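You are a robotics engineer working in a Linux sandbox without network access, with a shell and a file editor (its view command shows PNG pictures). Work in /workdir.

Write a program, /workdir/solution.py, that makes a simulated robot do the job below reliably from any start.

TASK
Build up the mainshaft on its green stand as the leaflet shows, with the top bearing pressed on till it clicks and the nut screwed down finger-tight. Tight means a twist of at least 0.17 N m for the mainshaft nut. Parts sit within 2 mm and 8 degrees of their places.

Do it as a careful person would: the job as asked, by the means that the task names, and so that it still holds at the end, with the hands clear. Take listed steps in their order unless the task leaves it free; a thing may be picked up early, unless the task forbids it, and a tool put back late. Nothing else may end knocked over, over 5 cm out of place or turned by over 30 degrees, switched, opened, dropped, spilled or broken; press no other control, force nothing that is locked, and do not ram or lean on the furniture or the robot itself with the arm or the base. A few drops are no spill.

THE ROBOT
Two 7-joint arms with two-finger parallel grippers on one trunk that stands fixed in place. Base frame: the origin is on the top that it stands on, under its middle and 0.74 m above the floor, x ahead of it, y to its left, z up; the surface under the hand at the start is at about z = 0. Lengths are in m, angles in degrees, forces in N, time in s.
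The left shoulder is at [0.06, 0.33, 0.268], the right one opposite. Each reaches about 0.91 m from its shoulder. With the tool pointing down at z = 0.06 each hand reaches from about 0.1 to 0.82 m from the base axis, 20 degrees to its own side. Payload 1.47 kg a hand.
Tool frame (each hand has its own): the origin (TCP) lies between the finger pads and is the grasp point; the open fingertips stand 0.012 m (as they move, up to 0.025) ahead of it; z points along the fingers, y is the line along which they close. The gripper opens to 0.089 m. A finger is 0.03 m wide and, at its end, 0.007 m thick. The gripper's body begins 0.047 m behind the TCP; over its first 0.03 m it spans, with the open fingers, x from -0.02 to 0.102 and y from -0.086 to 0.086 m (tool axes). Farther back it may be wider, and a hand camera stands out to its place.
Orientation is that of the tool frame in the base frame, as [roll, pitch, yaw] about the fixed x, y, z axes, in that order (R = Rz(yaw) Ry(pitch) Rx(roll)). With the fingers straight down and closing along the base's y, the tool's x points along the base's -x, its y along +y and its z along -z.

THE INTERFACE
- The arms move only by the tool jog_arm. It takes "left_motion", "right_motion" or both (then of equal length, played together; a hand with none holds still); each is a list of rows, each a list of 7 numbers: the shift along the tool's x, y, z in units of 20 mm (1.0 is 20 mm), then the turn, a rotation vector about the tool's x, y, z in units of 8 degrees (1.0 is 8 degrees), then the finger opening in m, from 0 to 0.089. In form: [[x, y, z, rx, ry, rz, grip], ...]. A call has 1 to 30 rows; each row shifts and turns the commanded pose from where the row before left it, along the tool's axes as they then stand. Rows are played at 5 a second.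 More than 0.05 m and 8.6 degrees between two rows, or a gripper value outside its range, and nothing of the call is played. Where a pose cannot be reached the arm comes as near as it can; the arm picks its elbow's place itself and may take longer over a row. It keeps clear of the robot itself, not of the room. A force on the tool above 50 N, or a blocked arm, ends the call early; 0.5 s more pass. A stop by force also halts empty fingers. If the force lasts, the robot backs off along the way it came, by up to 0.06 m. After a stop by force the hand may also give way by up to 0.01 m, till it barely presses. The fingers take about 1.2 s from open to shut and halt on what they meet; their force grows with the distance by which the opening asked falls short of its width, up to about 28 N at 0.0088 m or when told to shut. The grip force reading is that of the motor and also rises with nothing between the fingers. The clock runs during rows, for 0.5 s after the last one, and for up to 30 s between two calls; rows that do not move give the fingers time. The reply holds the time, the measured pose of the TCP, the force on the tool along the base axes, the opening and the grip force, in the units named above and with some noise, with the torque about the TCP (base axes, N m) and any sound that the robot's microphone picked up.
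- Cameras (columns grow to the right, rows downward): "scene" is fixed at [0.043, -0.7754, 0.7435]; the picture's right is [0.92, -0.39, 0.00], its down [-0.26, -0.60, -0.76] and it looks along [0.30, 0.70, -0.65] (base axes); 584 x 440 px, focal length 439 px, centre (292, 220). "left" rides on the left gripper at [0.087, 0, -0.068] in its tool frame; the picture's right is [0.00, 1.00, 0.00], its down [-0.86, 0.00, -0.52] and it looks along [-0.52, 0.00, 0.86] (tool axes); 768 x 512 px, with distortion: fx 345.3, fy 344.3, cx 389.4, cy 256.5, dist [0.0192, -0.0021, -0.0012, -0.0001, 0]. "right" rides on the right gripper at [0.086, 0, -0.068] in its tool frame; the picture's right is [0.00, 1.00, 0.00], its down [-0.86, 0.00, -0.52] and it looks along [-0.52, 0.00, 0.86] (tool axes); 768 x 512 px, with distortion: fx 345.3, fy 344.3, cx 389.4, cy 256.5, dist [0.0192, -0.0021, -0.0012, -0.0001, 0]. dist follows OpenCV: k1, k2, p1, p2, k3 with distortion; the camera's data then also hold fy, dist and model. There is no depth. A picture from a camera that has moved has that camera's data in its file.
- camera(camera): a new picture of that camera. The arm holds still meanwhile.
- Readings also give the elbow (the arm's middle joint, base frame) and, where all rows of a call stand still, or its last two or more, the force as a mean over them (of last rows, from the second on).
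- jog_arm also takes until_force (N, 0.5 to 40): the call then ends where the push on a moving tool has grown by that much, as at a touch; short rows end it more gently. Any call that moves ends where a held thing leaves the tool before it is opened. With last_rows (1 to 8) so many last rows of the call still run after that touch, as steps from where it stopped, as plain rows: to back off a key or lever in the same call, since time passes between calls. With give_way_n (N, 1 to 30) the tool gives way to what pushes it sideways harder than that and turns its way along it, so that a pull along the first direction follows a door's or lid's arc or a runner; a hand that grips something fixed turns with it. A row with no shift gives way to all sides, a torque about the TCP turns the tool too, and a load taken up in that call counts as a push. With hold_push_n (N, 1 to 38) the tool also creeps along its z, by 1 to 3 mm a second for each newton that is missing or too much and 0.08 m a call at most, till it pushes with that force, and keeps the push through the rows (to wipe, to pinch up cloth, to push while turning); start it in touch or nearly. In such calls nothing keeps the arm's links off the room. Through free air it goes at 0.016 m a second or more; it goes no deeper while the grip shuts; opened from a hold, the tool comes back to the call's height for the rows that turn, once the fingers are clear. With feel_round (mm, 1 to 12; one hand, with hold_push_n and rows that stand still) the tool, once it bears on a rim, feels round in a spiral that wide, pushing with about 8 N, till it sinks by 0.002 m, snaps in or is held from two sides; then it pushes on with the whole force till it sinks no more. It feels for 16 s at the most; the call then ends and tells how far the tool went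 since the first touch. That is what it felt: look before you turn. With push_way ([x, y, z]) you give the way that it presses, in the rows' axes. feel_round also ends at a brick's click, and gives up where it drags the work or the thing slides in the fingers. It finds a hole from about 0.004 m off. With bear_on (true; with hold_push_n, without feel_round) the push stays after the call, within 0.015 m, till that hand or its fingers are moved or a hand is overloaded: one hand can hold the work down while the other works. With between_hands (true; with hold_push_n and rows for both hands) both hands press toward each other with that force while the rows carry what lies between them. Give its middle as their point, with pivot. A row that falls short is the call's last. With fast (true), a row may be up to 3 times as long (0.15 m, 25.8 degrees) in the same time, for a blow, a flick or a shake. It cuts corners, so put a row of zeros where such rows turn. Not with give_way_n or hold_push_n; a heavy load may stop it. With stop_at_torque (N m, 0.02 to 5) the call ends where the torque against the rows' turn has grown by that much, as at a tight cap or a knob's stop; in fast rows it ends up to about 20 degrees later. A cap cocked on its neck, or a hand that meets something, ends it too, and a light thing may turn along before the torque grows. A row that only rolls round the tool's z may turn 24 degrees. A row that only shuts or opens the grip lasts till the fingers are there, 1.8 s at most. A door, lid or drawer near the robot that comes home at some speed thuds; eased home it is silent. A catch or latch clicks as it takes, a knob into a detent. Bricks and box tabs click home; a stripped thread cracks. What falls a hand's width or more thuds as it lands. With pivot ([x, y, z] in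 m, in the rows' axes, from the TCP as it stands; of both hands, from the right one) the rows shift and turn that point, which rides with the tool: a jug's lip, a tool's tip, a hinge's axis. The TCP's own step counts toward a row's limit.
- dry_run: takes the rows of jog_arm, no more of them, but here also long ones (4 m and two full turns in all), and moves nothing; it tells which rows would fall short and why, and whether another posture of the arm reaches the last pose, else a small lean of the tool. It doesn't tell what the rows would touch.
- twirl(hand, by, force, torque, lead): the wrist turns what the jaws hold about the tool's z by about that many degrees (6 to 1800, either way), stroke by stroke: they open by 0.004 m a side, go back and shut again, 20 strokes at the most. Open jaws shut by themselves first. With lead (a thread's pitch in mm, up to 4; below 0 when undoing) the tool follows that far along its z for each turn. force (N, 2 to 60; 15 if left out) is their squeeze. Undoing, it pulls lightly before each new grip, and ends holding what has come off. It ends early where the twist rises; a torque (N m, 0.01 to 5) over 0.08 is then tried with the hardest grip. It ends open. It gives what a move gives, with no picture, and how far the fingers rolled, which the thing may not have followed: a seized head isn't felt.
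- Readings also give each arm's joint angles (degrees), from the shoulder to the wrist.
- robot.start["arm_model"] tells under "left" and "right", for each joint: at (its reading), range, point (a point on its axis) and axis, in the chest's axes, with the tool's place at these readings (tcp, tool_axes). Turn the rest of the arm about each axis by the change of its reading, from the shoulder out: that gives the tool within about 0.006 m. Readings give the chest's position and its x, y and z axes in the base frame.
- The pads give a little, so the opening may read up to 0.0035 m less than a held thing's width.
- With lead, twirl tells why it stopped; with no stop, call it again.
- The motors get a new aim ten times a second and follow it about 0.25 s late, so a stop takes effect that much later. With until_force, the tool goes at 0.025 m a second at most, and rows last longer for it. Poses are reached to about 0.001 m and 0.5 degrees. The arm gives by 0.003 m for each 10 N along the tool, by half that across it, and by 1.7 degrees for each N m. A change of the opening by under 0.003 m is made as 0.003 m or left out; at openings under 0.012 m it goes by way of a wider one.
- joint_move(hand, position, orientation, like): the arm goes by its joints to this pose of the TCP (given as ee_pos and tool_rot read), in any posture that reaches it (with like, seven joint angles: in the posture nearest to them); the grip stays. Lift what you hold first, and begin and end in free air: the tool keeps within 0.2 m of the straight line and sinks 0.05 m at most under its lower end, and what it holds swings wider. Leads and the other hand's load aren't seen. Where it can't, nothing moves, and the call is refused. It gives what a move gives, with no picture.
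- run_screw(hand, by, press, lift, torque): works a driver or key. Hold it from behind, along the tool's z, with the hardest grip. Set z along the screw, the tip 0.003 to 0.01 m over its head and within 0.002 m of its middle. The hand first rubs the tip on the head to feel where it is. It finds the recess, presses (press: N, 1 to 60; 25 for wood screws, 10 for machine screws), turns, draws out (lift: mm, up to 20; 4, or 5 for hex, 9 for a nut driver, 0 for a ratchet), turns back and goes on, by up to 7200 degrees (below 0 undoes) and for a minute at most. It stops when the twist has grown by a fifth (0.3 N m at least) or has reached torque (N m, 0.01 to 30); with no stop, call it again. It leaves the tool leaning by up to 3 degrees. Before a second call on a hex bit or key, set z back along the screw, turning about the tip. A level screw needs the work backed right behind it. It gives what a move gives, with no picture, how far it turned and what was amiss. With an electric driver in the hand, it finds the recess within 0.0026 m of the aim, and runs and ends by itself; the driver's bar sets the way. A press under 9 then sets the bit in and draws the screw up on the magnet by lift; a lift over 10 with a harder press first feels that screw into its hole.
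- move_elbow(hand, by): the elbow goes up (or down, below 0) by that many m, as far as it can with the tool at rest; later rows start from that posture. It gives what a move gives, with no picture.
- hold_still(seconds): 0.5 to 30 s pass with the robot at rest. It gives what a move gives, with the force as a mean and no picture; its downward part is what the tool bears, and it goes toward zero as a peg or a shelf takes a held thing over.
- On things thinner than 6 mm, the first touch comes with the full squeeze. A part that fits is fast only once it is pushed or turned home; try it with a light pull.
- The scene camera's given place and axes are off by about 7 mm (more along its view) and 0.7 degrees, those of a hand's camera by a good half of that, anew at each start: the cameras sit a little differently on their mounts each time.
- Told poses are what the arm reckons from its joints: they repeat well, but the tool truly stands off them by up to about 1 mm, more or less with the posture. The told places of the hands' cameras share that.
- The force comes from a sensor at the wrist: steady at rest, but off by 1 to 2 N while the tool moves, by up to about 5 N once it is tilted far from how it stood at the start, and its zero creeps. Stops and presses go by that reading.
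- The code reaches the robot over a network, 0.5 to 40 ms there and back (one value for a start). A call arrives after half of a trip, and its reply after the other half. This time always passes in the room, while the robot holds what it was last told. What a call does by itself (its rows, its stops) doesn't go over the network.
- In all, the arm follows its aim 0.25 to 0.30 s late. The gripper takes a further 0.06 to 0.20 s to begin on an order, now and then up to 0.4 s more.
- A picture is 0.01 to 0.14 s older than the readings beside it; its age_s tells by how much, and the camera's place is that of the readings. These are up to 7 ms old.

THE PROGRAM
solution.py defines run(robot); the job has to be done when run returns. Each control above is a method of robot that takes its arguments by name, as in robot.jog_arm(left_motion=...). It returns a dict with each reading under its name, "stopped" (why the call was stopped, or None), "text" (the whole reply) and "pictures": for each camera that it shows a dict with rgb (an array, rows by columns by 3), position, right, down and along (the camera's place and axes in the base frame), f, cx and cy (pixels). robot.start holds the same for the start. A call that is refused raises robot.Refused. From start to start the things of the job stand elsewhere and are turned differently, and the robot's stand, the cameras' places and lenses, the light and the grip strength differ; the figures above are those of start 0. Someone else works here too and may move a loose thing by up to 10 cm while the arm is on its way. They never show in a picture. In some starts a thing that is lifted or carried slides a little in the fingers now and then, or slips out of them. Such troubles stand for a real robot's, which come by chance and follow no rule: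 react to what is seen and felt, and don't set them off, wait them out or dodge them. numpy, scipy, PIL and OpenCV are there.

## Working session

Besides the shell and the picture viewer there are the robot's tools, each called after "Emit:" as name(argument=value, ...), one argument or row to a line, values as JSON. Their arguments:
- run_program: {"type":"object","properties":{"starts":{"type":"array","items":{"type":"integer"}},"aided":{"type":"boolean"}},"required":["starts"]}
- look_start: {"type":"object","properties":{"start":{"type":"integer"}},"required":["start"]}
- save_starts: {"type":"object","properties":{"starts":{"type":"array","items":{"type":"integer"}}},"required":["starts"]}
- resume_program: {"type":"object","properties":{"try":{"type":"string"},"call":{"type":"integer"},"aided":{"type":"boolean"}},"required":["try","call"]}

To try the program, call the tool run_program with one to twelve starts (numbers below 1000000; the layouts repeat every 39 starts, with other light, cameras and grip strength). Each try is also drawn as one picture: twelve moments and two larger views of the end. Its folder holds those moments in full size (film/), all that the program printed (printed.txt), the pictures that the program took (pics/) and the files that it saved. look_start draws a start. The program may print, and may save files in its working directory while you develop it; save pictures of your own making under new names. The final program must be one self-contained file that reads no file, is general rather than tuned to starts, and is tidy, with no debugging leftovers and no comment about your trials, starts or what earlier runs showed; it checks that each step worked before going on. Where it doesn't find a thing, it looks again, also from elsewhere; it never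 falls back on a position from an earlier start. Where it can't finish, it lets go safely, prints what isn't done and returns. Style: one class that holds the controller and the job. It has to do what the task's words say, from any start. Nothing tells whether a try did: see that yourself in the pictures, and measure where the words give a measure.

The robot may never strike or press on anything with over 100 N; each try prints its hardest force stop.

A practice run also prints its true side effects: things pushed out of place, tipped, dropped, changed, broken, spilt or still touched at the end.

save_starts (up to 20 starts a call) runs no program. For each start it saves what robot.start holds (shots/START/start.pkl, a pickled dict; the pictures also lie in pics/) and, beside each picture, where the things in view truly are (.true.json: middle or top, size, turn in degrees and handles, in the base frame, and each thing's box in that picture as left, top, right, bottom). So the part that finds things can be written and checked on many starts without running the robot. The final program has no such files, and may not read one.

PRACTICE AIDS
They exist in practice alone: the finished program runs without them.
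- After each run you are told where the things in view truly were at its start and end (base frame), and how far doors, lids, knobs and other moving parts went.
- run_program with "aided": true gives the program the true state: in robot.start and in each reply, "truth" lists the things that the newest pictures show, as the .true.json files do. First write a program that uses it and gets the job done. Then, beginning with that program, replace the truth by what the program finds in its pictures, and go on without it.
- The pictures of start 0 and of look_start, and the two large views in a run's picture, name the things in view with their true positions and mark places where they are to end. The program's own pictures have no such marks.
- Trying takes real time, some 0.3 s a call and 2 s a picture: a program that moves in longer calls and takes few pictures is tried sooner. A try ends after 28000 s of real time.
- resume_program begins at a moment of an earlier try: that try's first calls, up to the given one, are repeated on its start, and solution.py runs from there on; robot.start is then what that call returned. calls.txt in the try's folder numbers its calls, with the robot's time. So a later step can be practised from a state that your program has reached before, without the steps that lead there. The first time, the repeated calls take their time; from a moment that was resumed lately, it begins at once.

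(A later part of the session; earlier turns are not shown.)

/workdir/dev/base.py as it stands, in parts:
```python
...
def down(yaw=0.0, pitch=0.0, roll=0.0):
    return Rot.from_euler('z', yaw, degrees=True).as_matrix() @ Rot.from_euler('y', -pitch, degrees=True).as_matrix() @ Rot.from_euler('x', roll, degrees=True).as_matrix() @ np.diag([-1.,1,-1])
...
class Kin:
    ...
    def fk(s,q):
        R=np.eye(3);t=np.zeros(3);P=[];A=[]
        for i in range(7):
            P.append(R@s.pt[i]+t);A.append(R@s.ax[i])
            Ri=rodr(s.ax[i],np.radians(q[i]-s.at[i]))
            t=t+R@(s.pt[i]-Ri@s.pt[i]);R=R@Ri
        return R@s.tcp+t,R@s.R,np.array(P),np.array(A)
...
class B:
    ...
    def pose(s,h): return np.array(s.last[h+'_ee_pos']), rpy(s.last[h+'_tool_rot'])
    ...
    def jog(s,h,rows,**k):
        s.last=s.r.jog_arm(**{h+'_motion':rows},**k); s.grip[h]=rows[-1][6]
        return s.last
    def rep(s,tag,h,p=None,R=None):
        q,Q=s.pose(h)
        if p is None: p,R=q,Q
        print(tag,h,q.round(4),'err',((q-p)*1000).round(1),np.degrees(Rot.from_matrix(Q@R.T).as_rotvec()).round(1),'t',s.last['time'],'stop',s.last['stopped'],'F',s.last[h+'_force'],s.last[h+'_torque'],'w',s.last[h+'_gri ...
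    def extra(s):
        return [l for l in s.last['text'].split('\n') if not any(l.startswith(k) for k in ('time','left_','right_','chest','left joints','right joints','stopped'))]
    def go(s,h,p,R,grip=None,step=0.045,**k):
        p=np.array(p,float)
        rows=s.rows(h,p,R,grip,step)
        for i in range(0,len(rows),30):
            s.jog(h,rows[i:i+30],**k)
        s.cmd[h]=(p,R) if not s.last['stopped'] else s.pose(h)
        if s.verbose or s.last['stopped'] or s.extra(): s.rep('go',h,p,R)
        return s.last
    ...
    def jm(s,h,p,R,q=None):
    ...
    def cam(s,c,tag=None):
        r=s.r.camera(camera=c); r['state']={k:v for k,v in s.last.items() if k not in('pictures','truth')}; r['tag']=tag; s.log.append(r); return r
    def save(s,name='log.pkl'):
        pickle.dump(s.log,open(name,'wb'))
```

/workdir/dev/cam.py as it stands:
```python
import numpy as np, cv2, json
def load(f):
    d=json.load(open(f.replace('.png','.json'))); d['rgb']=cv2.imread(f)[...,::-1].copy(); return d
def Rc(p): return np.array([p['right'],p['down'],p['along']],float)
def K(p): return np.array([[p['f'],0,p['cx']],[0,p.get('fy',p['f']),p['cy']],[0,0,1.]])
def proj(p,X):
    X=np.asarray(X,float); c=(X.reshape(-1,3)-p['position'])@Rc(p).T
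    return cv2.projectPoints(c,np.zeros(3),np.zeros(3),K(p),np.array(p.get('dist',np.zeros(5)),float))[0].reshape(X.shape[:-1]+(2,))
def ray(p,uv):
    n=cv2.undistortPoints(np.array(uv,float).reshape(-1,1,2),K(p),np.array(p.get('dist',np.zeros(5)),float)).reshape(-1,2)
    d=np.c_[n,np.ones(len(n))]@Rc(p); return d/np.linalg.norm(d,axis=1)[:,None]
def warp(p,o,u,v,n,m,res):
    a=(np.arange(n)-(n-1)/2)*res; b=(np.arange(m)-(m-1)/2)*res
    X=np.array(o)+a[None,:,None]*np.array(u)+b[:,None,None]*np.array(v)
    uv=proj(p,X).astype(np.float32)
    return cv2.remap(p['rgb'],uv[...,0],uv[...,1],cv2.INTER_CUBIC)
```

```bash
cd /workdir; sed -e 's/the force on the tool changed by as much as was asked; the commanded pose now lies on the row.s line, as far along as the tool got/TOUCH/' -e "s/'hardest press of base, trunk or arm so far: 55 N', 'stops so far: 2'//" -e 's/stopped in row/row/; s/(right hand)//; s/(left hand)//; s/err \[0. 0. 0.\] \[0. 0. 0.\]//' runs/007_start23/printed.txt > p.txt; grep -v '^go' p.txt | cut -c1-210 | head -60; grep -m3 "hardest" runs/007_start23/printed.txt | cut -c1-700
```

```text
===== copper thrust ring right
grasp right [ 0.2561 -0.1645  0.0385]  t 19.2 stop None F [0.2, 0.4, -0.3] [-0.04, 0.0, 0.01] w 0.0413 28.2 [ 36 -17   6 172   4  25 118] []
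down right [ 0.2848 -0.0499  0.2089]  t 25.5 stop row 5 : TOUCH F [-0.5, -0.2, 0.2] [-0.01, 0.04, 0.01] w 0.0413 27.6 [ 49 -20   2 140   1  60 120] []
released right [ 0.2848 -0.0499  0.2089]  t 26.9 stop None F [0.2, 0.0, 0.2] [-0.01, 0.03, 0.0] w 0.05 0.2 [ 49 -20   2 140   1  60 120] []
[('copper thrust ring', [0.282, -0.05, 0.181], 35, -83.0, [0.165, 0.196])]
===== needle bearing left
grasp left [0.3601 0.1201 0.0476]  t 36.6 stop None F [0.1, 0.1, 0.2] [0.0, -0.01, 0.0] w 0.0308 28.2 [ 31   2   4 150   0  28 120] []
down left [ 0.2854 -0.0504  0.2261]  t 43.2 stop row 5 : TOUCH F [-0.1, 0.0, 0.0] [0.0, 0.01, 0.01] w 0.0308 27.6 [ 57  -5   2 123   0  62 120] []
released left [ 0.2854 -0.0504  0.2261]  t 44.6 stop None F [0.0, 0.0, -0.1] [-0.01, -0.01, 0.01] w 0.0388 0.1 [ 57  -5   2 123   0  62 120] ['heard: thud']
[('needle bearing', [0.28, -0.05, 0.071], 0, 115.0, [0.058, 0.084])]
===== red-ringed gear left
grasp left [ 0.4173 -0.0198  0.0284]  t 55.1 stop None F [0.9, -1.1, 4.3] [-0.07, 0.06, 0.04] w 0.0476 1.7 [ 36  24   8 122  -5  34  48] []
down left [ 0.2849 -0.05    0.1676]  t 63.9 stop None F [0.1, 0.1, -0.1] [-0.02, 0.0, 0.01] w 0.0452 0.1 [ 53  -1   6 129   0  52 120] []
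released left [ 0.2849 -0.0499  0.1676]  t 65.1 stop None F [-0.1, 0.0, -0.3] [0.0, -0.03, 0.01] w 0.0652 0.1 [ 53  -1   6 129   0  52 120] []
[]
===== brass synchro ring left
grasp left [0.2399 0.0698 0.0384]  t 75.1 stop None F [-0.2, 0.2, 0.2] [-0.03, -0.04, 0.0] w 0.0504 28.4 [ 50  -5   5 160   1  25 119] []
down left [ 0.2849 -0.05    0.1672]  t 82.9 stop None F [-0.1, 0.2, -0.5] [-0.03, -0.03, 0.01] w 0.0504 27.7 [ 55  -1   5 129   0  52 120] []
released left [ 0.285  -0.0499  0.1674]  t 84.2 stop None F [-0.1, 0.2, -0.1] [-0.02, -0.03, 0.02] w 0.0584 0.1 [ 55  -1   5 129   0  52 120] []
[('brass synchro ring', [0.277, -0.053, 0.06], 17, -65.0, [0.048, 0.072])]
===== synchro hub left
grasp left [0.1148 0.038  0.0305]  t 95.1 stop None F [0.2, 0.3, 0.0] [-0.03, 0.02, 0.0] w 0.044 28.1 [ 77  -6   2 164   1  22 120] []
down left [ 0.2856 -0.051   0.2382]  t 102.5 stop row 3 : TOUCH F [0.5, 0.0, 0.1] [-0.02, 0.03, 0.0] w 0.044 28.1 [ 58  -5   2 121   0  64 120] []
down left [ 0.2833 -0.0491  0.2176]  t 106.4 stop row 4 : TOUCH F [-0.9, 0.3, -1.7] [-0.02, 0.02, 0.0] w 0.044 27.9 [ 56  -5   4 124   0  60 140] []
down left [ 0.284  -0.0503  0.2176]  t 109.5 stop row 2 : TOUCH F [-3.7, 0.7, 0.2] [0.02, 0.07, 0.0] w 0.044 28.0 [ 54  -5   5 124   1  61 159] []
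down left [ 0.284  -0.0496  0.2179]  t 114.3 stop row 2 : TOUCH F [-1.5, 0.7, 0.2] [0.0, 0.01, 0.0] w 0.044 28.4 [-36 -49  76 120  48  81 143] []
released left [ 0.284  -0.0496  0.2178]  t 115.6 stop None F [-0.1, 0.0, -0.1] [0.0, -0.03, 0.0] w 0.0532 0.1 [-36 -49  76 120  48  81 143] []
[('synchro hub', [0.28, -0.05, 0.093], 0, 89.0, [0.084, 0.102])]
===== grooved shift sleeve left
grasp left [0.0547 0.1635 0.047 ]  t 126.2 stop row 1 : the arm was blocked (forearm on something outside); the commanded pose is now the measured one F [0.1, -0.3, 0.2] [-0.03, -0.03, 0.01] w 0.0484 0.1 [ 139 
down left [ 0.2852 -0.0502  0.1679]  t 135.5 stop None F [0.4, 0.0, -0.1] [-0.02, 0.05, 0.0] w 0.0484 0.0 [ 58  -1   2 128   0  53 120] []
released left [ 0.2851 -0.0501  0.1677]  t 136.7 stop None F [0.3, 0.1, -0.2] [-0.03, 0.04, 0.0] w 0.0684 0.1 [ 58  -1   2 128   0  53 120] []
[]
===== brass synchro ring right
grasp right [ 0.3415 -0.2474  0.0384]  t 146.3 stop None F [-0.2, -0.2, 1.2] [0.0, -0.04, 0.01] w 0.0496 28.0 [ 14  -9   2 165   0  24 120] []
down right [ 0.2848 -0.0496  0.1677]  t 155.8 stop None F [-0.3, 0.1, 0.0] [-0.01, -0.04, 0.01] w 0.0496 28.4 [ 49 -17   2 145   1  52 120] []
released right [ 0.2847 -0.0496  0.1677]  t 157.1 stop None F [-0.3, -0.2, 0.5] [0.03, -0.03, 0.01] w 0.0588 0.1 [ 49 -17   2 145   1  52 120] []
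[('brass synchro ring', [0.277, -0.053, 0.06], 18, -65.0, [0.047, 0.072]), ('brass synchro ring', [0.286, -0.049, 0.104], 18, 10.0, [0.092, 0.116])]
===== needle bearing right
grasp right [ 0.1428 -0.1576  0.0388]  t 168.3 stop None F [-0.3, -0.3, 1.1] [-0.02, -0.08, -0.01] w 0.0308 28.1 [100 -49 -59 180 -59  49 155] []
down right [ 0.2851 -0.0495  0.2259]  t 175.5 stop row 5 : TOUCH F [-0.5, -0.1, 0.9] [-0.01, 0.01, 0.01] w 0.0308 28.1 [ 50 -21   1 138   0  63 120] []
released right [ 0.2851 -0.0495  0.2259]  t 176.9 stop None F [-0.3, 0.0, 0.3] [0.0, -0.05, 0.0] w 0.0388 0.0 [ 50 -21   1 138   0  63 120] []
[('needle bearing', [0.28, -0.05, 0.071], 0, 114.0, [0.058, 0.084]), ('needle bearing', [0.28, -0.05, 0.12], 4, -45.0, [0.106, 0.135])]
===== blue-ringed gear right
grasp right [ 0.2337 -0.4677  0.037 ]  t 185.4 stop None F [-0.5, 0.2, 0.4] [-0.01, -0.03, -0.01] w 0.0508 27.4 [-40 -25   3 178   2  27 119] []
down right [ 0.2843 -0.0499  0.2092]  t 194.0 stop row 7 : TOUCH F [-0.3, -0.3, -1.7] [0.06, -0.03, -0.01] w 0.0508 27.6 [ 50 -20   2 140   1  60 119] []
released right [ 0.2855 -0.0497  0.2089]  t 195.4 stop None F [-0.3, 0.0, 0.2] [0.0, -0.03, 0.0] w 0.0604 0.1 [ 50 -20   2 140   1  60 119] []
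[('blue-ringed gear', [0.28, -0.05, 0.115], 0, 138.0, [0.102, 0.127])]
===== yellow-ringed gear left
grasp left [0.2578 0.1612 0.0384]  t 204.7 stop None F [0.2, -0.5, 0.0] [0.04, -0.06, 0.01] w 0.0464 27.9 [ 36 -16   5 171   4  25 117] []
down left [ 0.2852 -0.0502  0.2369]  t 212.2 stop row 3 : TOUCH F [0.0, -0.2, -1.6] [0.02, -0.02, 0.0] w 0.0464 28.4 [ 56  -6   4 122   1  64 120] []
down left [ 0.2849 -0.0499  0.2369]  t 215.3 stop row 2 : TOUCH F [0.1, -0.2, -1.6] [0.03, -0.01, 0.0] w 0.046 27.8 [ 54  -5   5 122   0  64 140] []
down left [ 0.284  -0.0503  0.2162]  t 219.2 stop row 4 : TOUCH F [-0.7, -0.3, -1.7] [0.02, 0.0, 0.0] w 0.046 28.0 [ 52  -5   7 124   1  60 160] []
down left [ 0.2847 -0.0499  0.2166]  t 223.9 stop row 2 : TOUCH F [-0.6, -0.7, -1.6] [-0.01, -0.03, 0.0] w 0.0456 27.8 [-34 -45  76 121  45  78 145] []
released left [ 0.2863 -0.0498  0.2168]  t 225.2 stop None F [0.0, -0.2, -0.2] [0.02, -0.02, 0.0] w 0.0552 0.0 [-34 -45  76 120  45  78 145] []
[('yellow-ringed gear', [0.28, -0.05, 0.136], 0, -149.0, [0.128, 0.145])]
===== distance sleeve left
grasp left [0.4275 0.2401 0.0361]  t 235.9 stop None F [-0.1, -0.3, 0.1] [0.03, 0.02, 0.0] w 0.0328 27.4 [ 12   5   2 148  -1  26 120] []
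down left [ 0.2852 -0.0501  0.2146]  t 244.3 stop row 5 : TOUCH F [0.0, -0.3, 0.6] [-0.01, 0.0, 0.0] w 0.0328 28.4 [ 55  -4   4 124   0  60 120] []
released left [ 0.2851 -0.0499  0.2144]  t 245.7 stop None F [0.1, -0.2, 0.1] [0.02, 0.0, 0.0] w 0.042 0.0 [ 55  -5   4 124   0  60 120] []
go left [0.0501 0.1617 0.0482] err [ 6.1  1.7 15.4] [ 0.6 -0.6 -0.2] t 125.4 stop stopped in row 2 (left hand): the arm was blocked (forearm on something outside); the commanded pose is now the measured one F [-0.1, 0.0, 0.0] [0.0, -0.03, 0.0] w 0.0804 0.1 [ 139 -102  -81  181  -81  102  164] ['left hand out of reach, approached as far as the arm can: row 2 (row 2: joint 2, 4 at its end (1 is at the shoulder); short by 0.008 m and 0.0 degrees)', 'the left forearm leant on something, up to 70 N', 'hardest press of base, trunk or arm so far: 51 N', 'stops so far: 1']
go left [0.0547 0.1635 0.047 ] err [10.7  3.5 14.2] [ 1.1 -1.7 -0.1] t 126.2 stop stopped in row 1 (left hand): the arm was blocked (forearm on something outside); the commanded pose is now the measured one F [0.1, -0.3, 0.2] [-0.03, -0.03, 0.01] w 0.0484 0.1 [ 139 -102  -82  181  -82  103  164] ['left hand out of reach, approached as far as the arm can: row 1 (row 1: joint 4 at its end (1 is at the shoulder); short by 0.007 m and 1.0 degrees)', 'the left forearm leant on something, up to 56 N', 'hardest press of base, trunk or arm so far: 55 N', 'stops so far: 2']
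grasp left [0.0547 0.1635 0.047 ] err [0. 0. 0.] [0. 0. 0.] t 126.2 stop stopped in row 1 (left hand): the arm was blocked (forearm on something outside); the commanded pose is now the measured one F [0.1, -0.3, 0.2] [-0.03, -0.03, 0.01] w 0.0484 0.1 [ 139 -102  -82  181  -82  103  164] ['left hand out of reach, approached as far as the arm can: row 1 (row 1: joint 4 at its end (1 is at the shoulder); short by 0.007 m and 1.0 degrees)', 'the left forearm leant on something, up to 56 N', 'hardest press of base, trunk or arm so far: 55 N', 'stops so far: 2']
```

View /workdir/runs/007_start23/film.png

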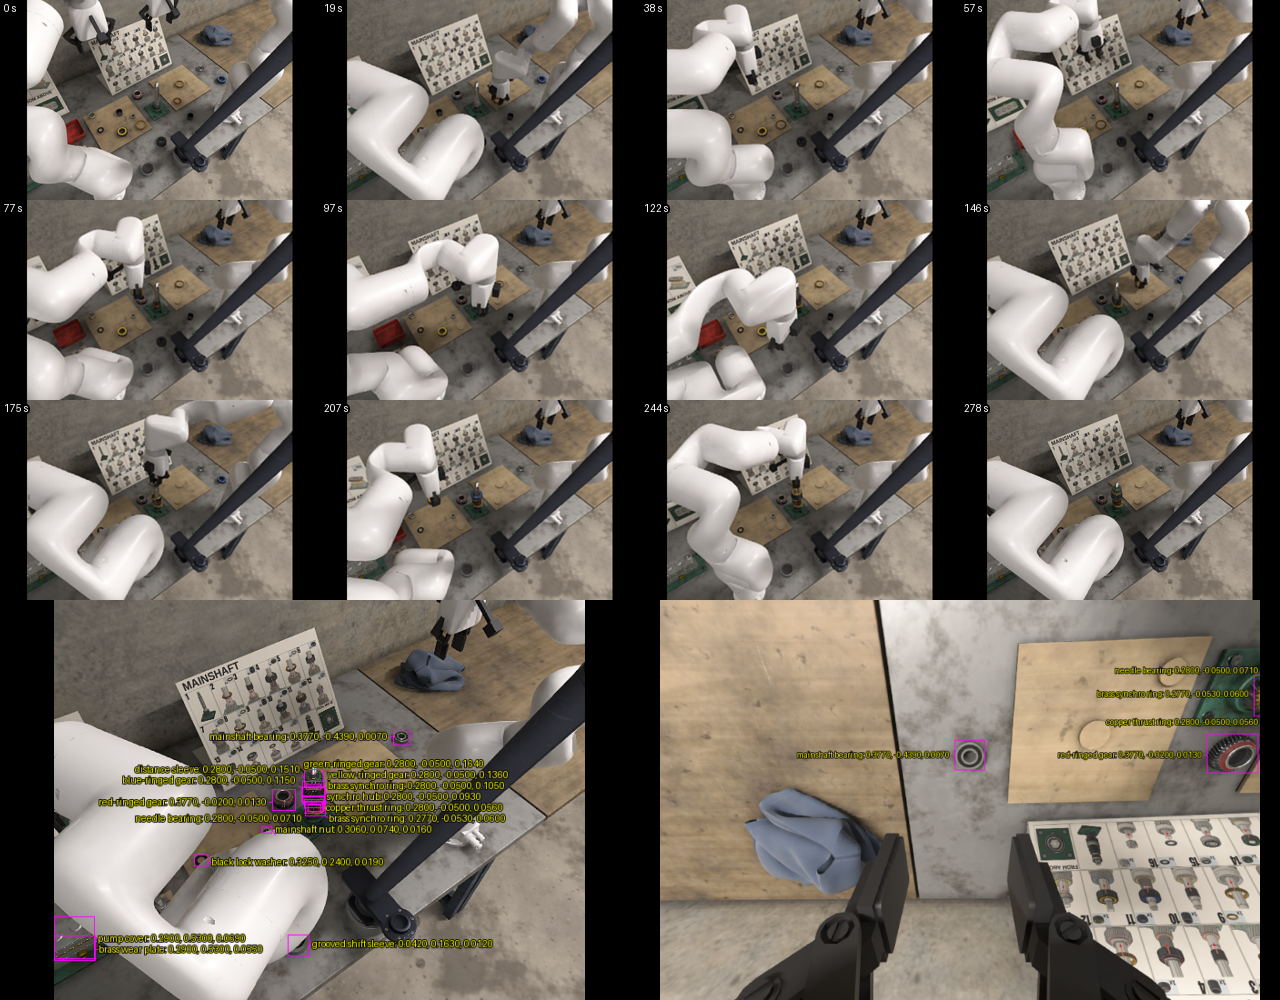

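```bash
cd /workdir; cat > dev/truth.py <<'E'
import json,numpy as np
SHORT={'copper thrust ring':'copper','needle bearing':'needle','red-ringed gear':'red','brass synchro ring':'brass','synchro hub':'hub','grooved shift sleeve':'shift','blue-ringed gear':'blue','yellow-ringed gear':'yellow','distance sleeve':'spacer','green-ringed gear':'green','mainshaft bearing':'bearing','black lock washer':'washer','mainshaft nut':'nut'}
def things(s):
    T={}
    for c in ['scene','left','right']:
        for t in json.load(open(f'/workdir/shots/{s%39}/pics/000_{c}.true.json'))['things']:
            T[(t['name'],tuple(t['centre']))]=t
    return list(T.values())
def shaft(s):
    T=things(s); c=[t for t in T if t['name'].startswith('copper')][0]['centre']; b=sorted([t['centre'] for t in T if t['name'].startswith('brass sy')],key=lambda c:c[1])
    w=[t for t in T if t['name'].startswith('black')][0]['centre']
    x=(c[0]+.04+b[1][0]+.04+w[0]-.045+b[0][0]-.045)/4; y=(c[1]+b[1][1])/2
    return np.array([round((x-.03)/.05)*.05+.03,round(y/.05)*.05])
E
cat > t.py <<'E'
import sys; sys.path.insert(0,'dev')
from truth import *
for s in range(39):
    S=shaft(s); o=[]
    for t in things(s):
        if t['name'] not in SHORT: continue
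        c=np.array(t['centre'][:2]); r=sorted([np.hypot(*(c-[.06,.33])),np.hypot(*(c-[.06,-.33]))]); ds=np.hypot(*(c-S)); dp=np.hypot(*c)
        f=''
        if r[0]<0.2: f+=' r%d/%d'%(r[0]*1000,r[1]*1000)
        if ds<0.085: f+=' S%d'%(ds*1000)
        if dp<0.13: f+=' P%d'%(dp*1000)
        if f: o.append(SHORT[t['name']]+f+(' t%d'%t['tilt'] if t['tilt'] else ''))
    print(s,S.round(2),'; '.join(o))
E
python3 t.py
```

```text
0 [0.28 0.  ] needle r144/613 t20; spacer r161/669; bearing r143/745
1 [0.28 0.  ] blue r136/589 t17; yellow r157/656; spacer S44; nut P107
2 [0.28 0.1 ] shift r185/734; needle P106; blue r169/491; bearing r127/666; nut r177/526
3 [ 0.28 -0.1 ] red S60 t17; blue r146/659 t22; yellow P96; nut P128
4 [ 0.28 -0.1 ] hub r167/812; blue r97/573
5 [ 0.23 -0.05] red r148/512; spacer r158/584
6 [0.28 0.1 ] needle r135/534; hub S72 t14
7 [ 0.23 -0.05] shift r167/501; needle r173/496; yellow S72 t13; spacer r107/558; green P96; bearing r118/547
8 [ 0.28 -0.1 ] red r171/558 t14; hub r135/762
9 [ 0.23 -0.35] copper r191/810; brass r164/574; shift r147/528
10 [0.28 0.05] hub r114/546; needle r143/662; yellow S84; spacer r134/606
11 [0.28 0.  ] needle r133/539; spacer r159/678 t22; green S80; bearing r87/573
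12 [0.28 0.  ] hub S58 t22; shift P104; blue r165/714 t15; yellow r114/546
13 [ 0.28 -0.1 ] needle r137/531; needle r92/723
14 [0.28 0.1 ] needle r152/801; brass r199/584; yellow r156/682
15 [ 0.28 -0.1 ] hub r139/723 t22; spacer r128/544
16 [ 0.28 -0.1 ] blue r133/542; nut r149/558
17 [0.28 0.  ] hub P110; yellow r190/566; bearing r173/563 t19
18 [ 0.28 -0.1 ] bearing r147/800
19 [ 0.23 -0.05] red P101; blue r119/542; yellow r194/471
20 [0.28 0.  ] yellow r142/540; green r173/679; nut r187/672
21 [0.28 0.1 ] needle r170/492; red r107/766; shift S83; needle r140/543; spacer r125/554
22 [ 0.28 -0.2 ] copper r180/674; shift P113; bearing r196/774; nut r178/586 S76
23 [ 0.28 -0.05] hub P121; shift r170/490; needle r190/495
24 [0.28 0.05] spacer r188/604; nut r124/541
25 [0.28 0.  ] needle P96; yellow r169/555 t13
26 [0.23 0.05] blue r175/534; yellow P121; spacer r97/663
27 [0.28 0.  ] needle r142/518; shift S68 t13; blue r186/768; spacer S67 t20; bearing r166/606
28 [ 0.23 -0.25] copper r138/704; needle r83/743; yellow P122; nut r136/559
29 [0.23 0.1 ] needle r125/535; hub r157/597; spacer r153/743 t30; nut S83
30 [0.28 0.  ] blue r147/672 t19; yellow r176/489; bearing r127/565
31 [ 0.28 -0.1 ] needle r190/470; spacer S62 t26; nut r155/520
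32 [0.28 0.  ] yellow P115; spacer r150/644
33 [ 0.23 -0.4 ] brass r123/638; shift r155/809
34 [ 0.28 -0.4 ] brass r186/636; hub r169/795
35 [0.28 0.  ] needle r182/493; needle S65 t20; spacer r105/614
36 [ 0.28 -0.05] blue r112/574; yellow r177/484
37 [ 0.28 -0.1 ] blue r172/812; yellow P105
38 [ 0.28 -0.1 ] copper r176/592; needle r96/716 t21; bearing r149/788 t16
```

```bash
cd /workdir; cat > t.py <<'E'
import sys,pickle; sys.path.insert(0,'dev')
from cam import *
from base import *
def balls(k,q,sg):
    x,X,P,A=k.fk(q)
    out=[]
    def cap(a,b,r,r2=None):
        n=max(2,int(np.linalg.norm(b-a)/0.03)+1)
        for t in np.linspace(0,1,n): out.append((a+(b-a)*t,r+((r2 or r)-r)*t))
    b=P[0]*[1,1,0]
    up=A[2]*np.sign(A[2]@(P[2]-P[1]))
    fo=A[4]*np.sign(A[4]@(P[4]-P[3]))
    cap(b+[0,0,.02],P[0],.048)
    cap(P[1],P[1]+sg*0.065*A[1],.052)
    cap(P[1]+sg*0.07*A[1],P[1]+.16*up,.05); cap(P[1]+.16*up,P[2]-.03*up,.046)
    cap(P[3],P[3]+sg*.06*A[3],.046)
    cap(P[3]+sg*.06*A[3],P[4]-.2*fo,.043); cap(P[4]-.2*fo,P[4]-.13*fo,.04)
    cap(P[4]-.13*fo,P[4]-sg*.055*A[5],.035)
    cap(P[4]-sg*.05*A[5],P[4]+sg*.02*A[5],.04)
    cap(x-.255*X[:,2],x-.13*X[:,2],.04)
    return out
ims=[]
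for s in [0,4,9,21,14,33]:
    d=pickle.load(open(f'shots/{s}/start.pkl','rb')); p=d['pictures']['scene']; im=cv2.resize(p['rgb'],None,fx=1.3,fy=1.3)
    B_=[]
    for h in ('left','right'):
        B_+=balls(Kin(d,h),d[h+'_joint angles'],1)
    for c,r in B_:
        z=(c-p['position'])@p['along']
        if z>0.05:
            u=proj(p,c)*1.3; cv2.circle(im,(int(u[0]),int(u[1])),int(1.3*r*p['f']/z),(255,0,0),1)
    ims.append(im)
cv2.imwrite('m.png',np.vstack([np.hstack(ims[i:i+2]) for i in (0,2,4)])[...,::-1])
E
python3 t.py
```

```text
(no output)
```

View /workdir/m.png

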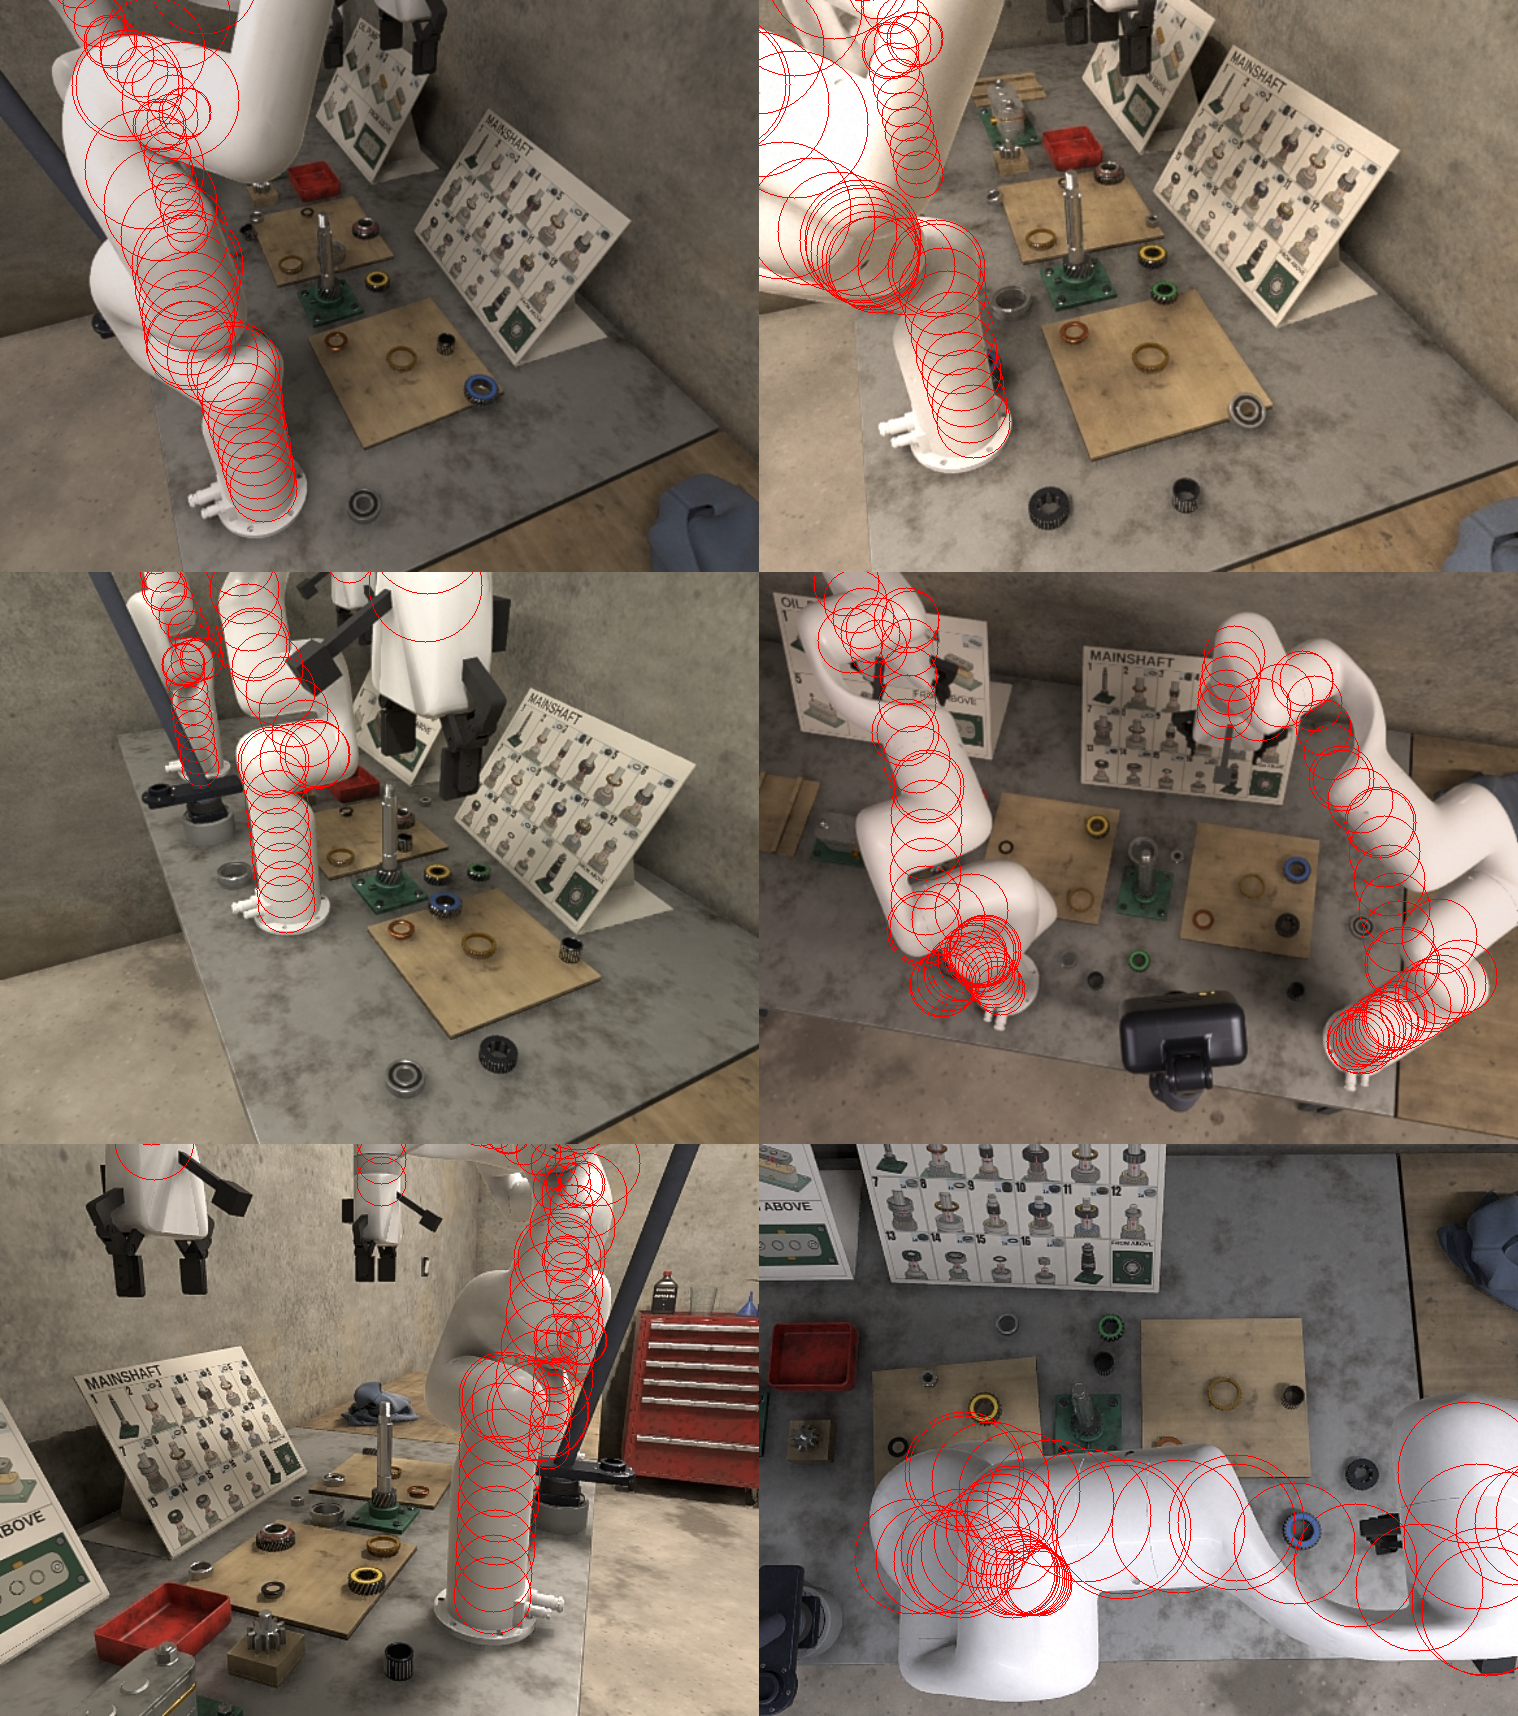

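```bash
cd /workdir; python3 - <<'E'
s=open('t.py').read()
s=s.replace("""    cap(P[1],P[1]+sg*0.065*A[1],.052)
    cap(P[1]+sg*0.07*A[1],P[1]+.16*up,.05); cap(P[1]+.16*up,P[2]-.03*up,.046)
    cap(P[3],P[3]+sg*.06*A[3],.046)
    cap(P[3]+sg*.06*A[3],P[4]-.2*fo,.043); cap(P[4]-.2*fo,P[4]-.13*fo,.04)
    cap(P[4]-.13*fo,P[4]-sg*.055*A[5],.035)
    cap(P[4]-sg*.05*A[5],P[4]+sg*.02*A[5],.04)
""","""    cap(P[1],P[1]+0.09*A[1],.05)
    cap(P[1]+0.09*A[1],P[1]+.08*up+.08*A[1],.048);cap(P[1]+.08*up+.08*A[1],P[1]+.15*up,.048); cap(P[1]+.15*up,P[2]-.03*up,.046)
    cap(P[3],P[3]-.085*A[3],.046)
    cap(P[3]-.085*A[3],P[4]-.3*fo-.07*A[3],.043);cap(P[4]-.3*fo-.07*A[3],P[4]-.24*fo,.043); cap(P[4]-.24*fo,P[4]-.16*fo,.04)
    cap(P[4]-.16*fo,P[4]-.08*fo-.06*A[5],.03);cap(P[4]-.08*fo-.06*A[5],P[4]-.06*A[5],.03)
    cap(P[4]-.055*A[5],P[4]+.01*A[5],.04)
""")
s=s.replace("    for c,r in B_:","    B_+=[(np.array([-0.1*t,0,0.1+0.8*t]),0.02) for t in np.linspace(0,1,12)]+[(np.array([x,0,0.09]),0.03) for x in (0.04,0,-0.04,-0.08)]\n    for c,r in B_:")
s=s.replace("[0,4,9,21,14,33]","[0,3,9,21,14,33]").replace('1.3','1.1')
open('t.py','w').write(s)
E
python3 t.py
```

```text
(no output)
```

View /workdir/m.png

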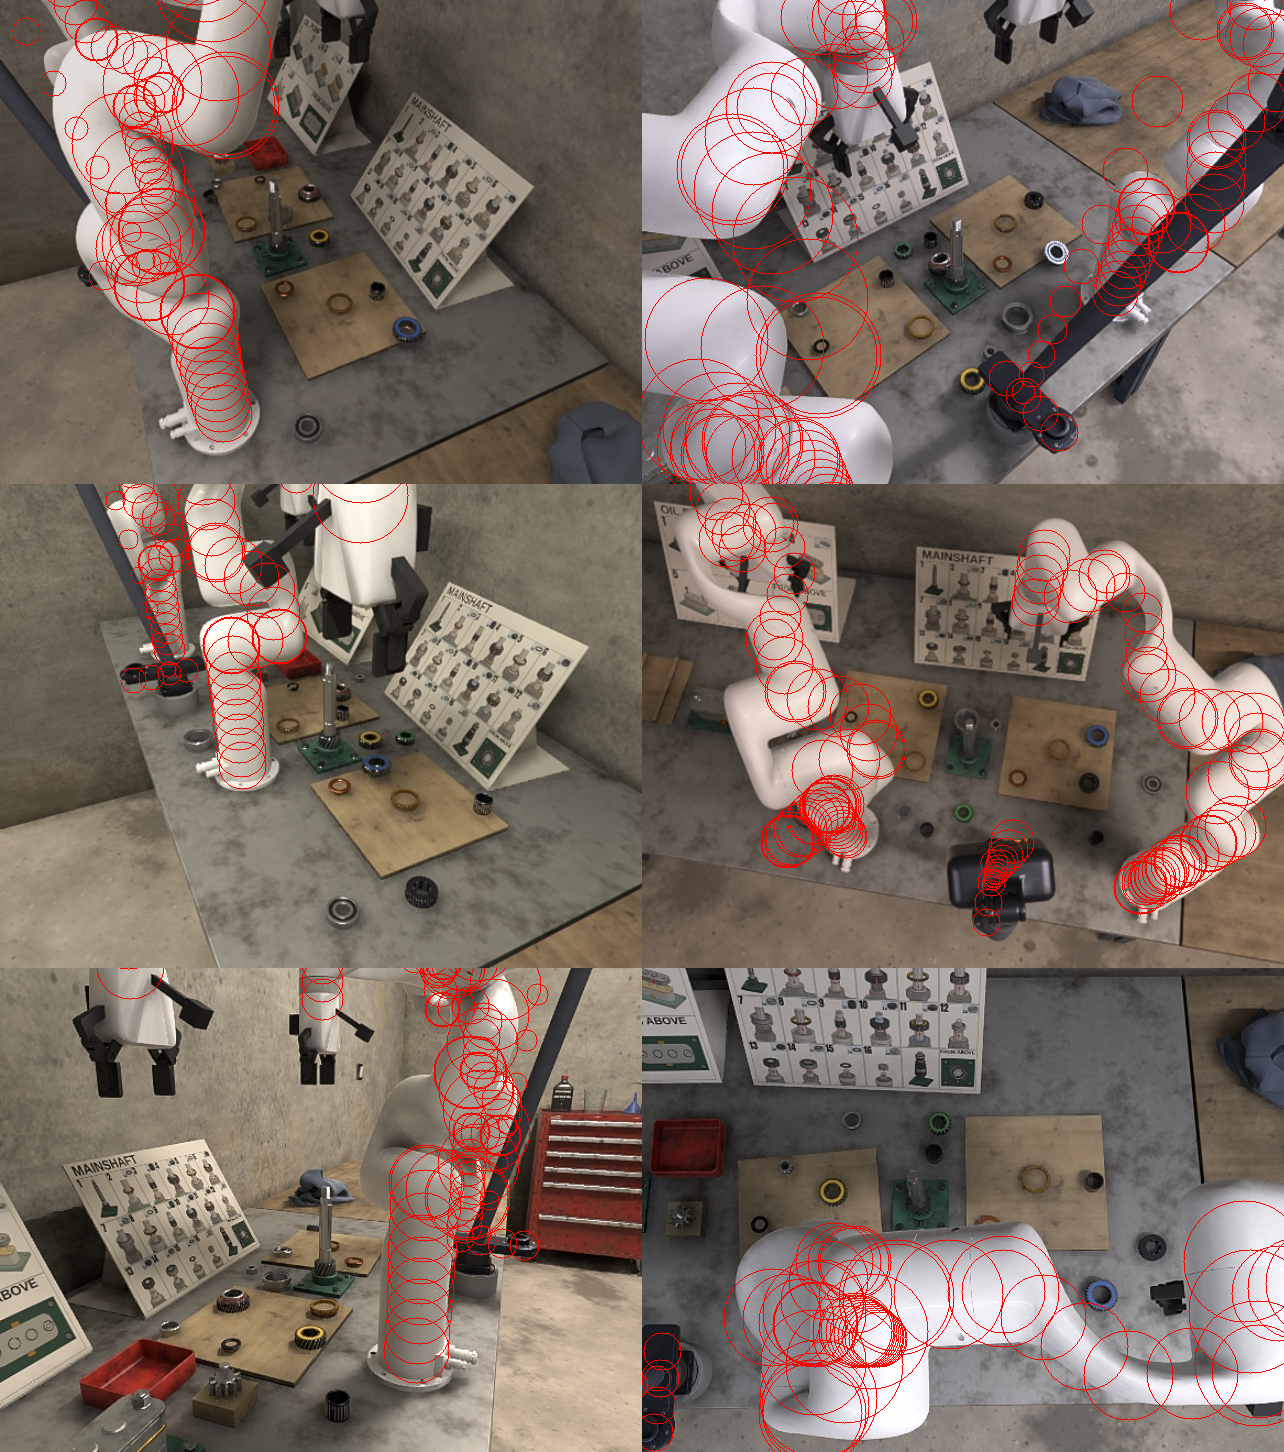

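```bash
cd /workdir; python3 - <<'E'
s=open('dev/base.py').read()
a=s.index("    def rep(s"); b=s.index("    def go(s")
s=s[:a]+'''    def rep(s,tag,h,p=None,R=None):
        q,Q=s.pose(h)
        st=s.last['stopped']
        if st: st='TOUCH' if 'as much as was asked' in st else st
        print(tag,h[0],(q*1000).round(1),'yaw',round(s.last[h+'_tool_rot'][2]),st or '','F',s.last[h+'_force'],s.last[h+'_torque'],'w',s.last[h+'_gripper_width'],s.last[h+'_grasp_force'], s.extra() or '')
    def extra(s):
        return [l for l in s.last['text'].split('\\n') if not any(l.startswith(k) for k in ('time','left_','right_','chest','left joints','right joints','stopped','hardest','stops so'))]
'''+s[b:]
s=s.replace("if s.verbose or s.last['stopped'] or s.extra()","if s.verbose or s.extra()")
open('dev/base.py','w').write(s)
E
cat > dev/e4.py <<'E'
def ext(w): return 0.012+0.055*np.sqrt(1-((w-0.018)/0.11)**2)-0.042
# name, dia, height, tip above foot
SEQ=[('copper thrust ring',.042,.004,-.002),('needle bearing',.031,.026,.014),('red-ringed gear',.057,.026,.004),('brass synchro ring',.05,.006,-.001),('synchro hub',.045,.018,.007),('grooved shift sleeve',.06,.024,.012),
('brass synchro ring',.05,.006,-.001),('needle bearing',.031,.026,.014),('blue-ringed gear',.052,.025,.014),('yellow-ringed gear',.047,.017,.006),('distance sleeve',.034,.012,.003),('green-ringed gear',.04,.015,.004),
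('mainshaft bearing',.047,.014,.003),('black lock washer',.031,.003,-.0005),('mainshaft nut',.024,.013,.003)]
def run(robot):
    b=B(robot)
    T=[t for t in robot.start['truth']]
    S=np.array([0.28,0.0]); TOP=0.208
    park={'left':[0.3,0.5,0.35],'right':[0.3,-0.5,0.35]}
    for h in park: b.jm(h,park[h],down(-100 if h=='left' else 100))
    for name,D,H,tip in SEQ:
        t=next(t for t in T if t['name']==name); T.remove(t)
        c=np.array(t['centre']); h='right' if c[1]<-0.0 else 'left'
        if np.hypot(*(c-b.kin[h].pt[0])[:2])<0.22: h='left' if h=='right' else 'right'
        sg=1 if h=='right' else -1
        d=c-b.kin[h].pt[0]; az=np.degrees(np.arctan2(d[1],d[0]))
        yaw=az+sg*90
        if c[0]>0.38: yaw=180
        if 'nut' in name: yaw=t['yaw']+90+60*round((yaw-t['yaw']-90)/60)
        R=down(yaw)
        print('=====',name,h)
        if not b.jm(h,[c[0],c[1],0.28],R): return
        r=b.cam(h,name)
        t2=min([u for u in r['truth'] if u['name']==name]+[dict(t,centre=c+[0.2,0,0])],key=lambda u:np.linalg.norm(u['centre']-c))
        if 0.002<np.linalg.norm(t2['centre']-c)<0.15: print('moved',t2); t=t2; c=np.array(t['centre'])
        z=t['foot_top_z'][0]+tip+ext(D)
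        b.go(h,[c[0],c[1],z+0.04],R,grip=min(0.089,D+0.02))
        b.go(h,[c[0],c[1],z],R,step=0.02)
        b.go(h,[c[0],c[1],z],R,grip=D-0.012); b.rep('grasp',h)
        b.go(h,[c[0],c[1],0.28],R)
        d=S-b.kin[h].pt[0][:2]; az=np.degrees(np.arctan2(d[1],d[0]))
        y2=az+sg*110
        if name in('synchro hub','yellow-ringed gear','green-ringed gear'):
            y2+=(30-(t['yaw']+y2-yaw)+30)%60-30
        R=down(y2)
        b.jm(h,[S[0],S[1],0.29],R)
        off=tip+ext(D)
        b.go(h,[S[0],S[1],TOP+off+0.008],R); b.cam(h,name)
        b.go(h,[S[0],S[1],TOP-0.043],R,until_force=6,step=0.01); b.rep('down bottom %.1f'%((b.pose(h)[0][2]-off)*1000),h)
        if name=='mainshaft bearing':
            b.jog(h,[[0,0,0,0,0,0,b.grip[h]]]*15,hold_push_n=20); b.rep('press20',h)
            b.jog(h,[[0,0,0,0,0,0,b.grip[h]]]*15,hold_push_n=36); b.rep('press36',h); b.cmd[h]=b.pose(h)
        if 'nut' in name:
            b.cam(h,name)
            for k in range(4):
                b.last=robot.twirl(hand=h,by=1800,lead=1.5,torque=0.25,force=20); b.rep('twirl',h); print(b.last['time'],[(t['centre'],t['yaw'],t['foot_top_z']) for t in b.last.get('truth',[]) if t['name']==name])
            b.cmd[h]=b.pose(h); R=b.cmd[h][1]
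        p,_=b.cmd[h]
        b.go(h,p,R,grip=D+0.012); b.rep('released',h)
        b.go(h,[S[0],S[1],0.27],R)
        r=b.cam(h,name)
        print([(t['centre'],t['tilt'],t['yaw'],t['foot_top_z']) for t in r['truth'] if np.hypot(*(t['centre'][:2]-S))<0.03 and t['name']==name])
        b.jm(h,park[h],down(sg*100))
    b.save()
    print('\n'*1500)
E
cat dev/base.py dev/e4.py > solution.py
```

```text
(no output)
```

Emit:
run_program(
  starts=[32],
  aided=true,
)

```text
start 32: the program ran to its end; ended at 105 s after 73 calls; force stops 0; side effects: none; picture: runs/008_start32/film.png
truly, at the start (base frame, m): copper thrust ring middle [0.248, -0.107, 0.019], turned -89.0 degrees; needle bearing middle [0.429, 0.285, 0.022], turned -124.0 degrees; red-ringed gear middle [0.34, 0.085, 0.022], turned 16.0 degrees; brass synchro ring middle [0.24, 0.12, 0.02], turned -57.0 degrees; synchro hub middle [0.436, -0.211, 0.018], turned -153.0 degrees; grooved shift sleeve middle [0.06, 0.128, 0.012], turned -160.0 degrees; brass synchro ring middle [0.335, -0.191, 0.02], turned -23.0 degrees; blue-ringed gear middle [0.366, 0.003, 0.013], turned 163.0 degrees; yellow-ringed gear middle [0.115, -0.011, 0.009], turned -60.0 degrees; distance sleeve middle [0.207, 0.298, 0.015], turned 99.0 degrees; green-ringed gear middle [0.128, -0.09, 0.008], turned 112.0 degrees; black lock washer middle [0.325, 0.29, 0.019], turned 53.0 degrees; mainshaft bearing middle [0.428, -0.079, 0.016], turned -152.0 degrees; mainshaft nut middle [0.187, -0.004, 0.007], turned 149.0 degrees; left gear board middle [0.325, 0.205, 0.009], turned -90.0 degrees; mainshaft leaflet middle [0.594, 0.013, 0.133], turned -94.0 degrees
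truly, at the end (base frame, m): copper thrust ring middle [0.28, 0.001, 0.056], turned -57.0 degrees; needle bearing middle [0.433, 0.288, 0.022], turned -135.0 degrees; red-ringed gear middle [0.28, 0.001, 0.071], turned -20.0 degrees; brass synchro ring middle [0.28, 0.001, 0.081], turned -87.0 degrees; synchro hub middle [0.28, 0.0, 0.093], turned -152.0 degrees; grooved shift sleeve middle [0.06, 0.128, 0.012], turned -160.0 degrees; brass synchro ring middle [0.335, -0.191, 0.02], turned -23.0 degrees; needle bearing middle [0.161, -0.264, 0.013], turned 51.0 degrees; blue-ringed gear middle [0.366, 0.003, 0.013], turned 163.0 degrees; yellow-ringed gear middle [0.115, -0.011, 0.009], turned -60.0 degrees; distance sleeve middle [0.207, 0.298, 0.015], turned 99.0 degrees; green-ringed gear middle [0.128, -0.09, 0.008], turned 112.0 degrees; black lock washer middle [0.325, 0.29, 0.019], turned 53.0 degrees; mainshaft bearing middle [0.428, -0.079, 0.016], turned -152.0 degrees; mainshaft nut middle [0.187, -0.004, 0.007], turned 149.0 degrees; pump gear middle [0.26, 0.41, 0.036], turned -90.0 degrees
===== copper thrust ring right
grasp r [ 248.2 -106.8   38.3] yaw -40  F [0.3, -0.3, 0.0] [0.04, 0.04, 0.01] w 0.0413 27.9 
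down bottom 142.9 r [279.8   0.3 164.6] yaw -14  F [0.1, -0.1, -0.4] [0.01, 0.02, 0.01] w 0.0413 27.6 
released r [279.8   0.3 165.8] yaw -14  F [0.2, -0.2, 0.0] [0.02, 0.03, 0.01] w 0.054 0.1 
[([0.28, 0.0, 0.056], 0, -57.0, [0.054, 0.058])]
===== needle bearing left
grasp l [429.  285.   47.8] yaw 0  F [-0.2, -0.1, 0.7] [0.05, -0.02, 0.0] w 0.0307 28.1 
down bottom 171.9 l [280.6  -0.3 210.5] yaw 14 TOUCH F [-0.9, 1.3, 1.4] [0.0, -0.02, 0.01] w 0.0192 0.2 
released l [ 2.805e+02 -1.000e-01  2.104e+02] yaw 14  F [-0.4, 0.0, 0.1] [0.0, -0.06, 0.0] w 0.0432 0.1 
[]
===== red-ringed gear left
grasp l [339.9  85.2  34.2] yaw 49  F [-1.8, 1.5, 0.7] [-0.03, -0.01, 0.01] w 0.0569 28.0 
down bottom 139.1 l [280.5   0.6 164.5] yaw 14  F [0.0, -0.2, -2.4] [0.02, 0.01, 0.01] w 0.0569 27.6 
go l [280.5   0.5 164.6] yaw 14  F [-0.2, 0.0, 0.2] [-0.01, -0.02, 0.0] w 0.0688 0.0 ['heard: thud']
released l [280.5   0.5 164.6] yaw 14  F [-0.2, 0.0, 0.2] [-0.01, -0.02, 0.0] w 0.0688 0.0 ['heard: thud']
[([0.28, 0.001, 0.071], 0, -20.0, [0.058, 0.084])]
===== brass synchro ring left
grasp l [239.9 120.6  38.6] yaw 41  F [-0.7, 0.3, 0.9] [0.0, -0.05, 0.01] w 0.0499 28.0 
down bottom 143.5 l [ 2.802e+02 -2.000e-01  1.651e+02] yaw 14  F [-0.1, 0.1, -0.3] [-0.03, -0.02, 0.01] w 0.0499 28.3 
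released l [2.798e+02 2.000e-01 1.653e+02] yaw 14  F [-0.2, 0.1, 0.2] [-0.01, -0.02, 0.0] w 0.0619 0.0 
[([0.28, 0.001, 0.081], 0, -87.0, [0.078, 0.084])]
===== synchro hub right
grasp r [ 436.1 -210.8   39.8] yaw 0  F [0.1, -0.1, 0.7] [0.02, -0.06, 0.01] w 0.0451 27.7 
down bottom 135.3 r [280.    0.  165.6] yaw 3  F [-0.1, 0.1, -1.5] [-0.02, -0.01, 0.01] w 0.0451 27.7 
released r [ 2.800e+02 -1.000e-01  1.658e+02] yaw 3  F [-0.1, 0.2, 0.4] [-0.04, -0.02, 0.01] w 0.0569 0.1 
[([0.28, 0.0, 0.093], 0, -152.0, [0.084, 0.102])]
===== grooved shift sleeve right
refused right [np.float64(0.06), np.float64(0.128), 0.28] [ 90.  -4.   0. 113.  -0.  71.  90.] it found no way there; nothing moved
```

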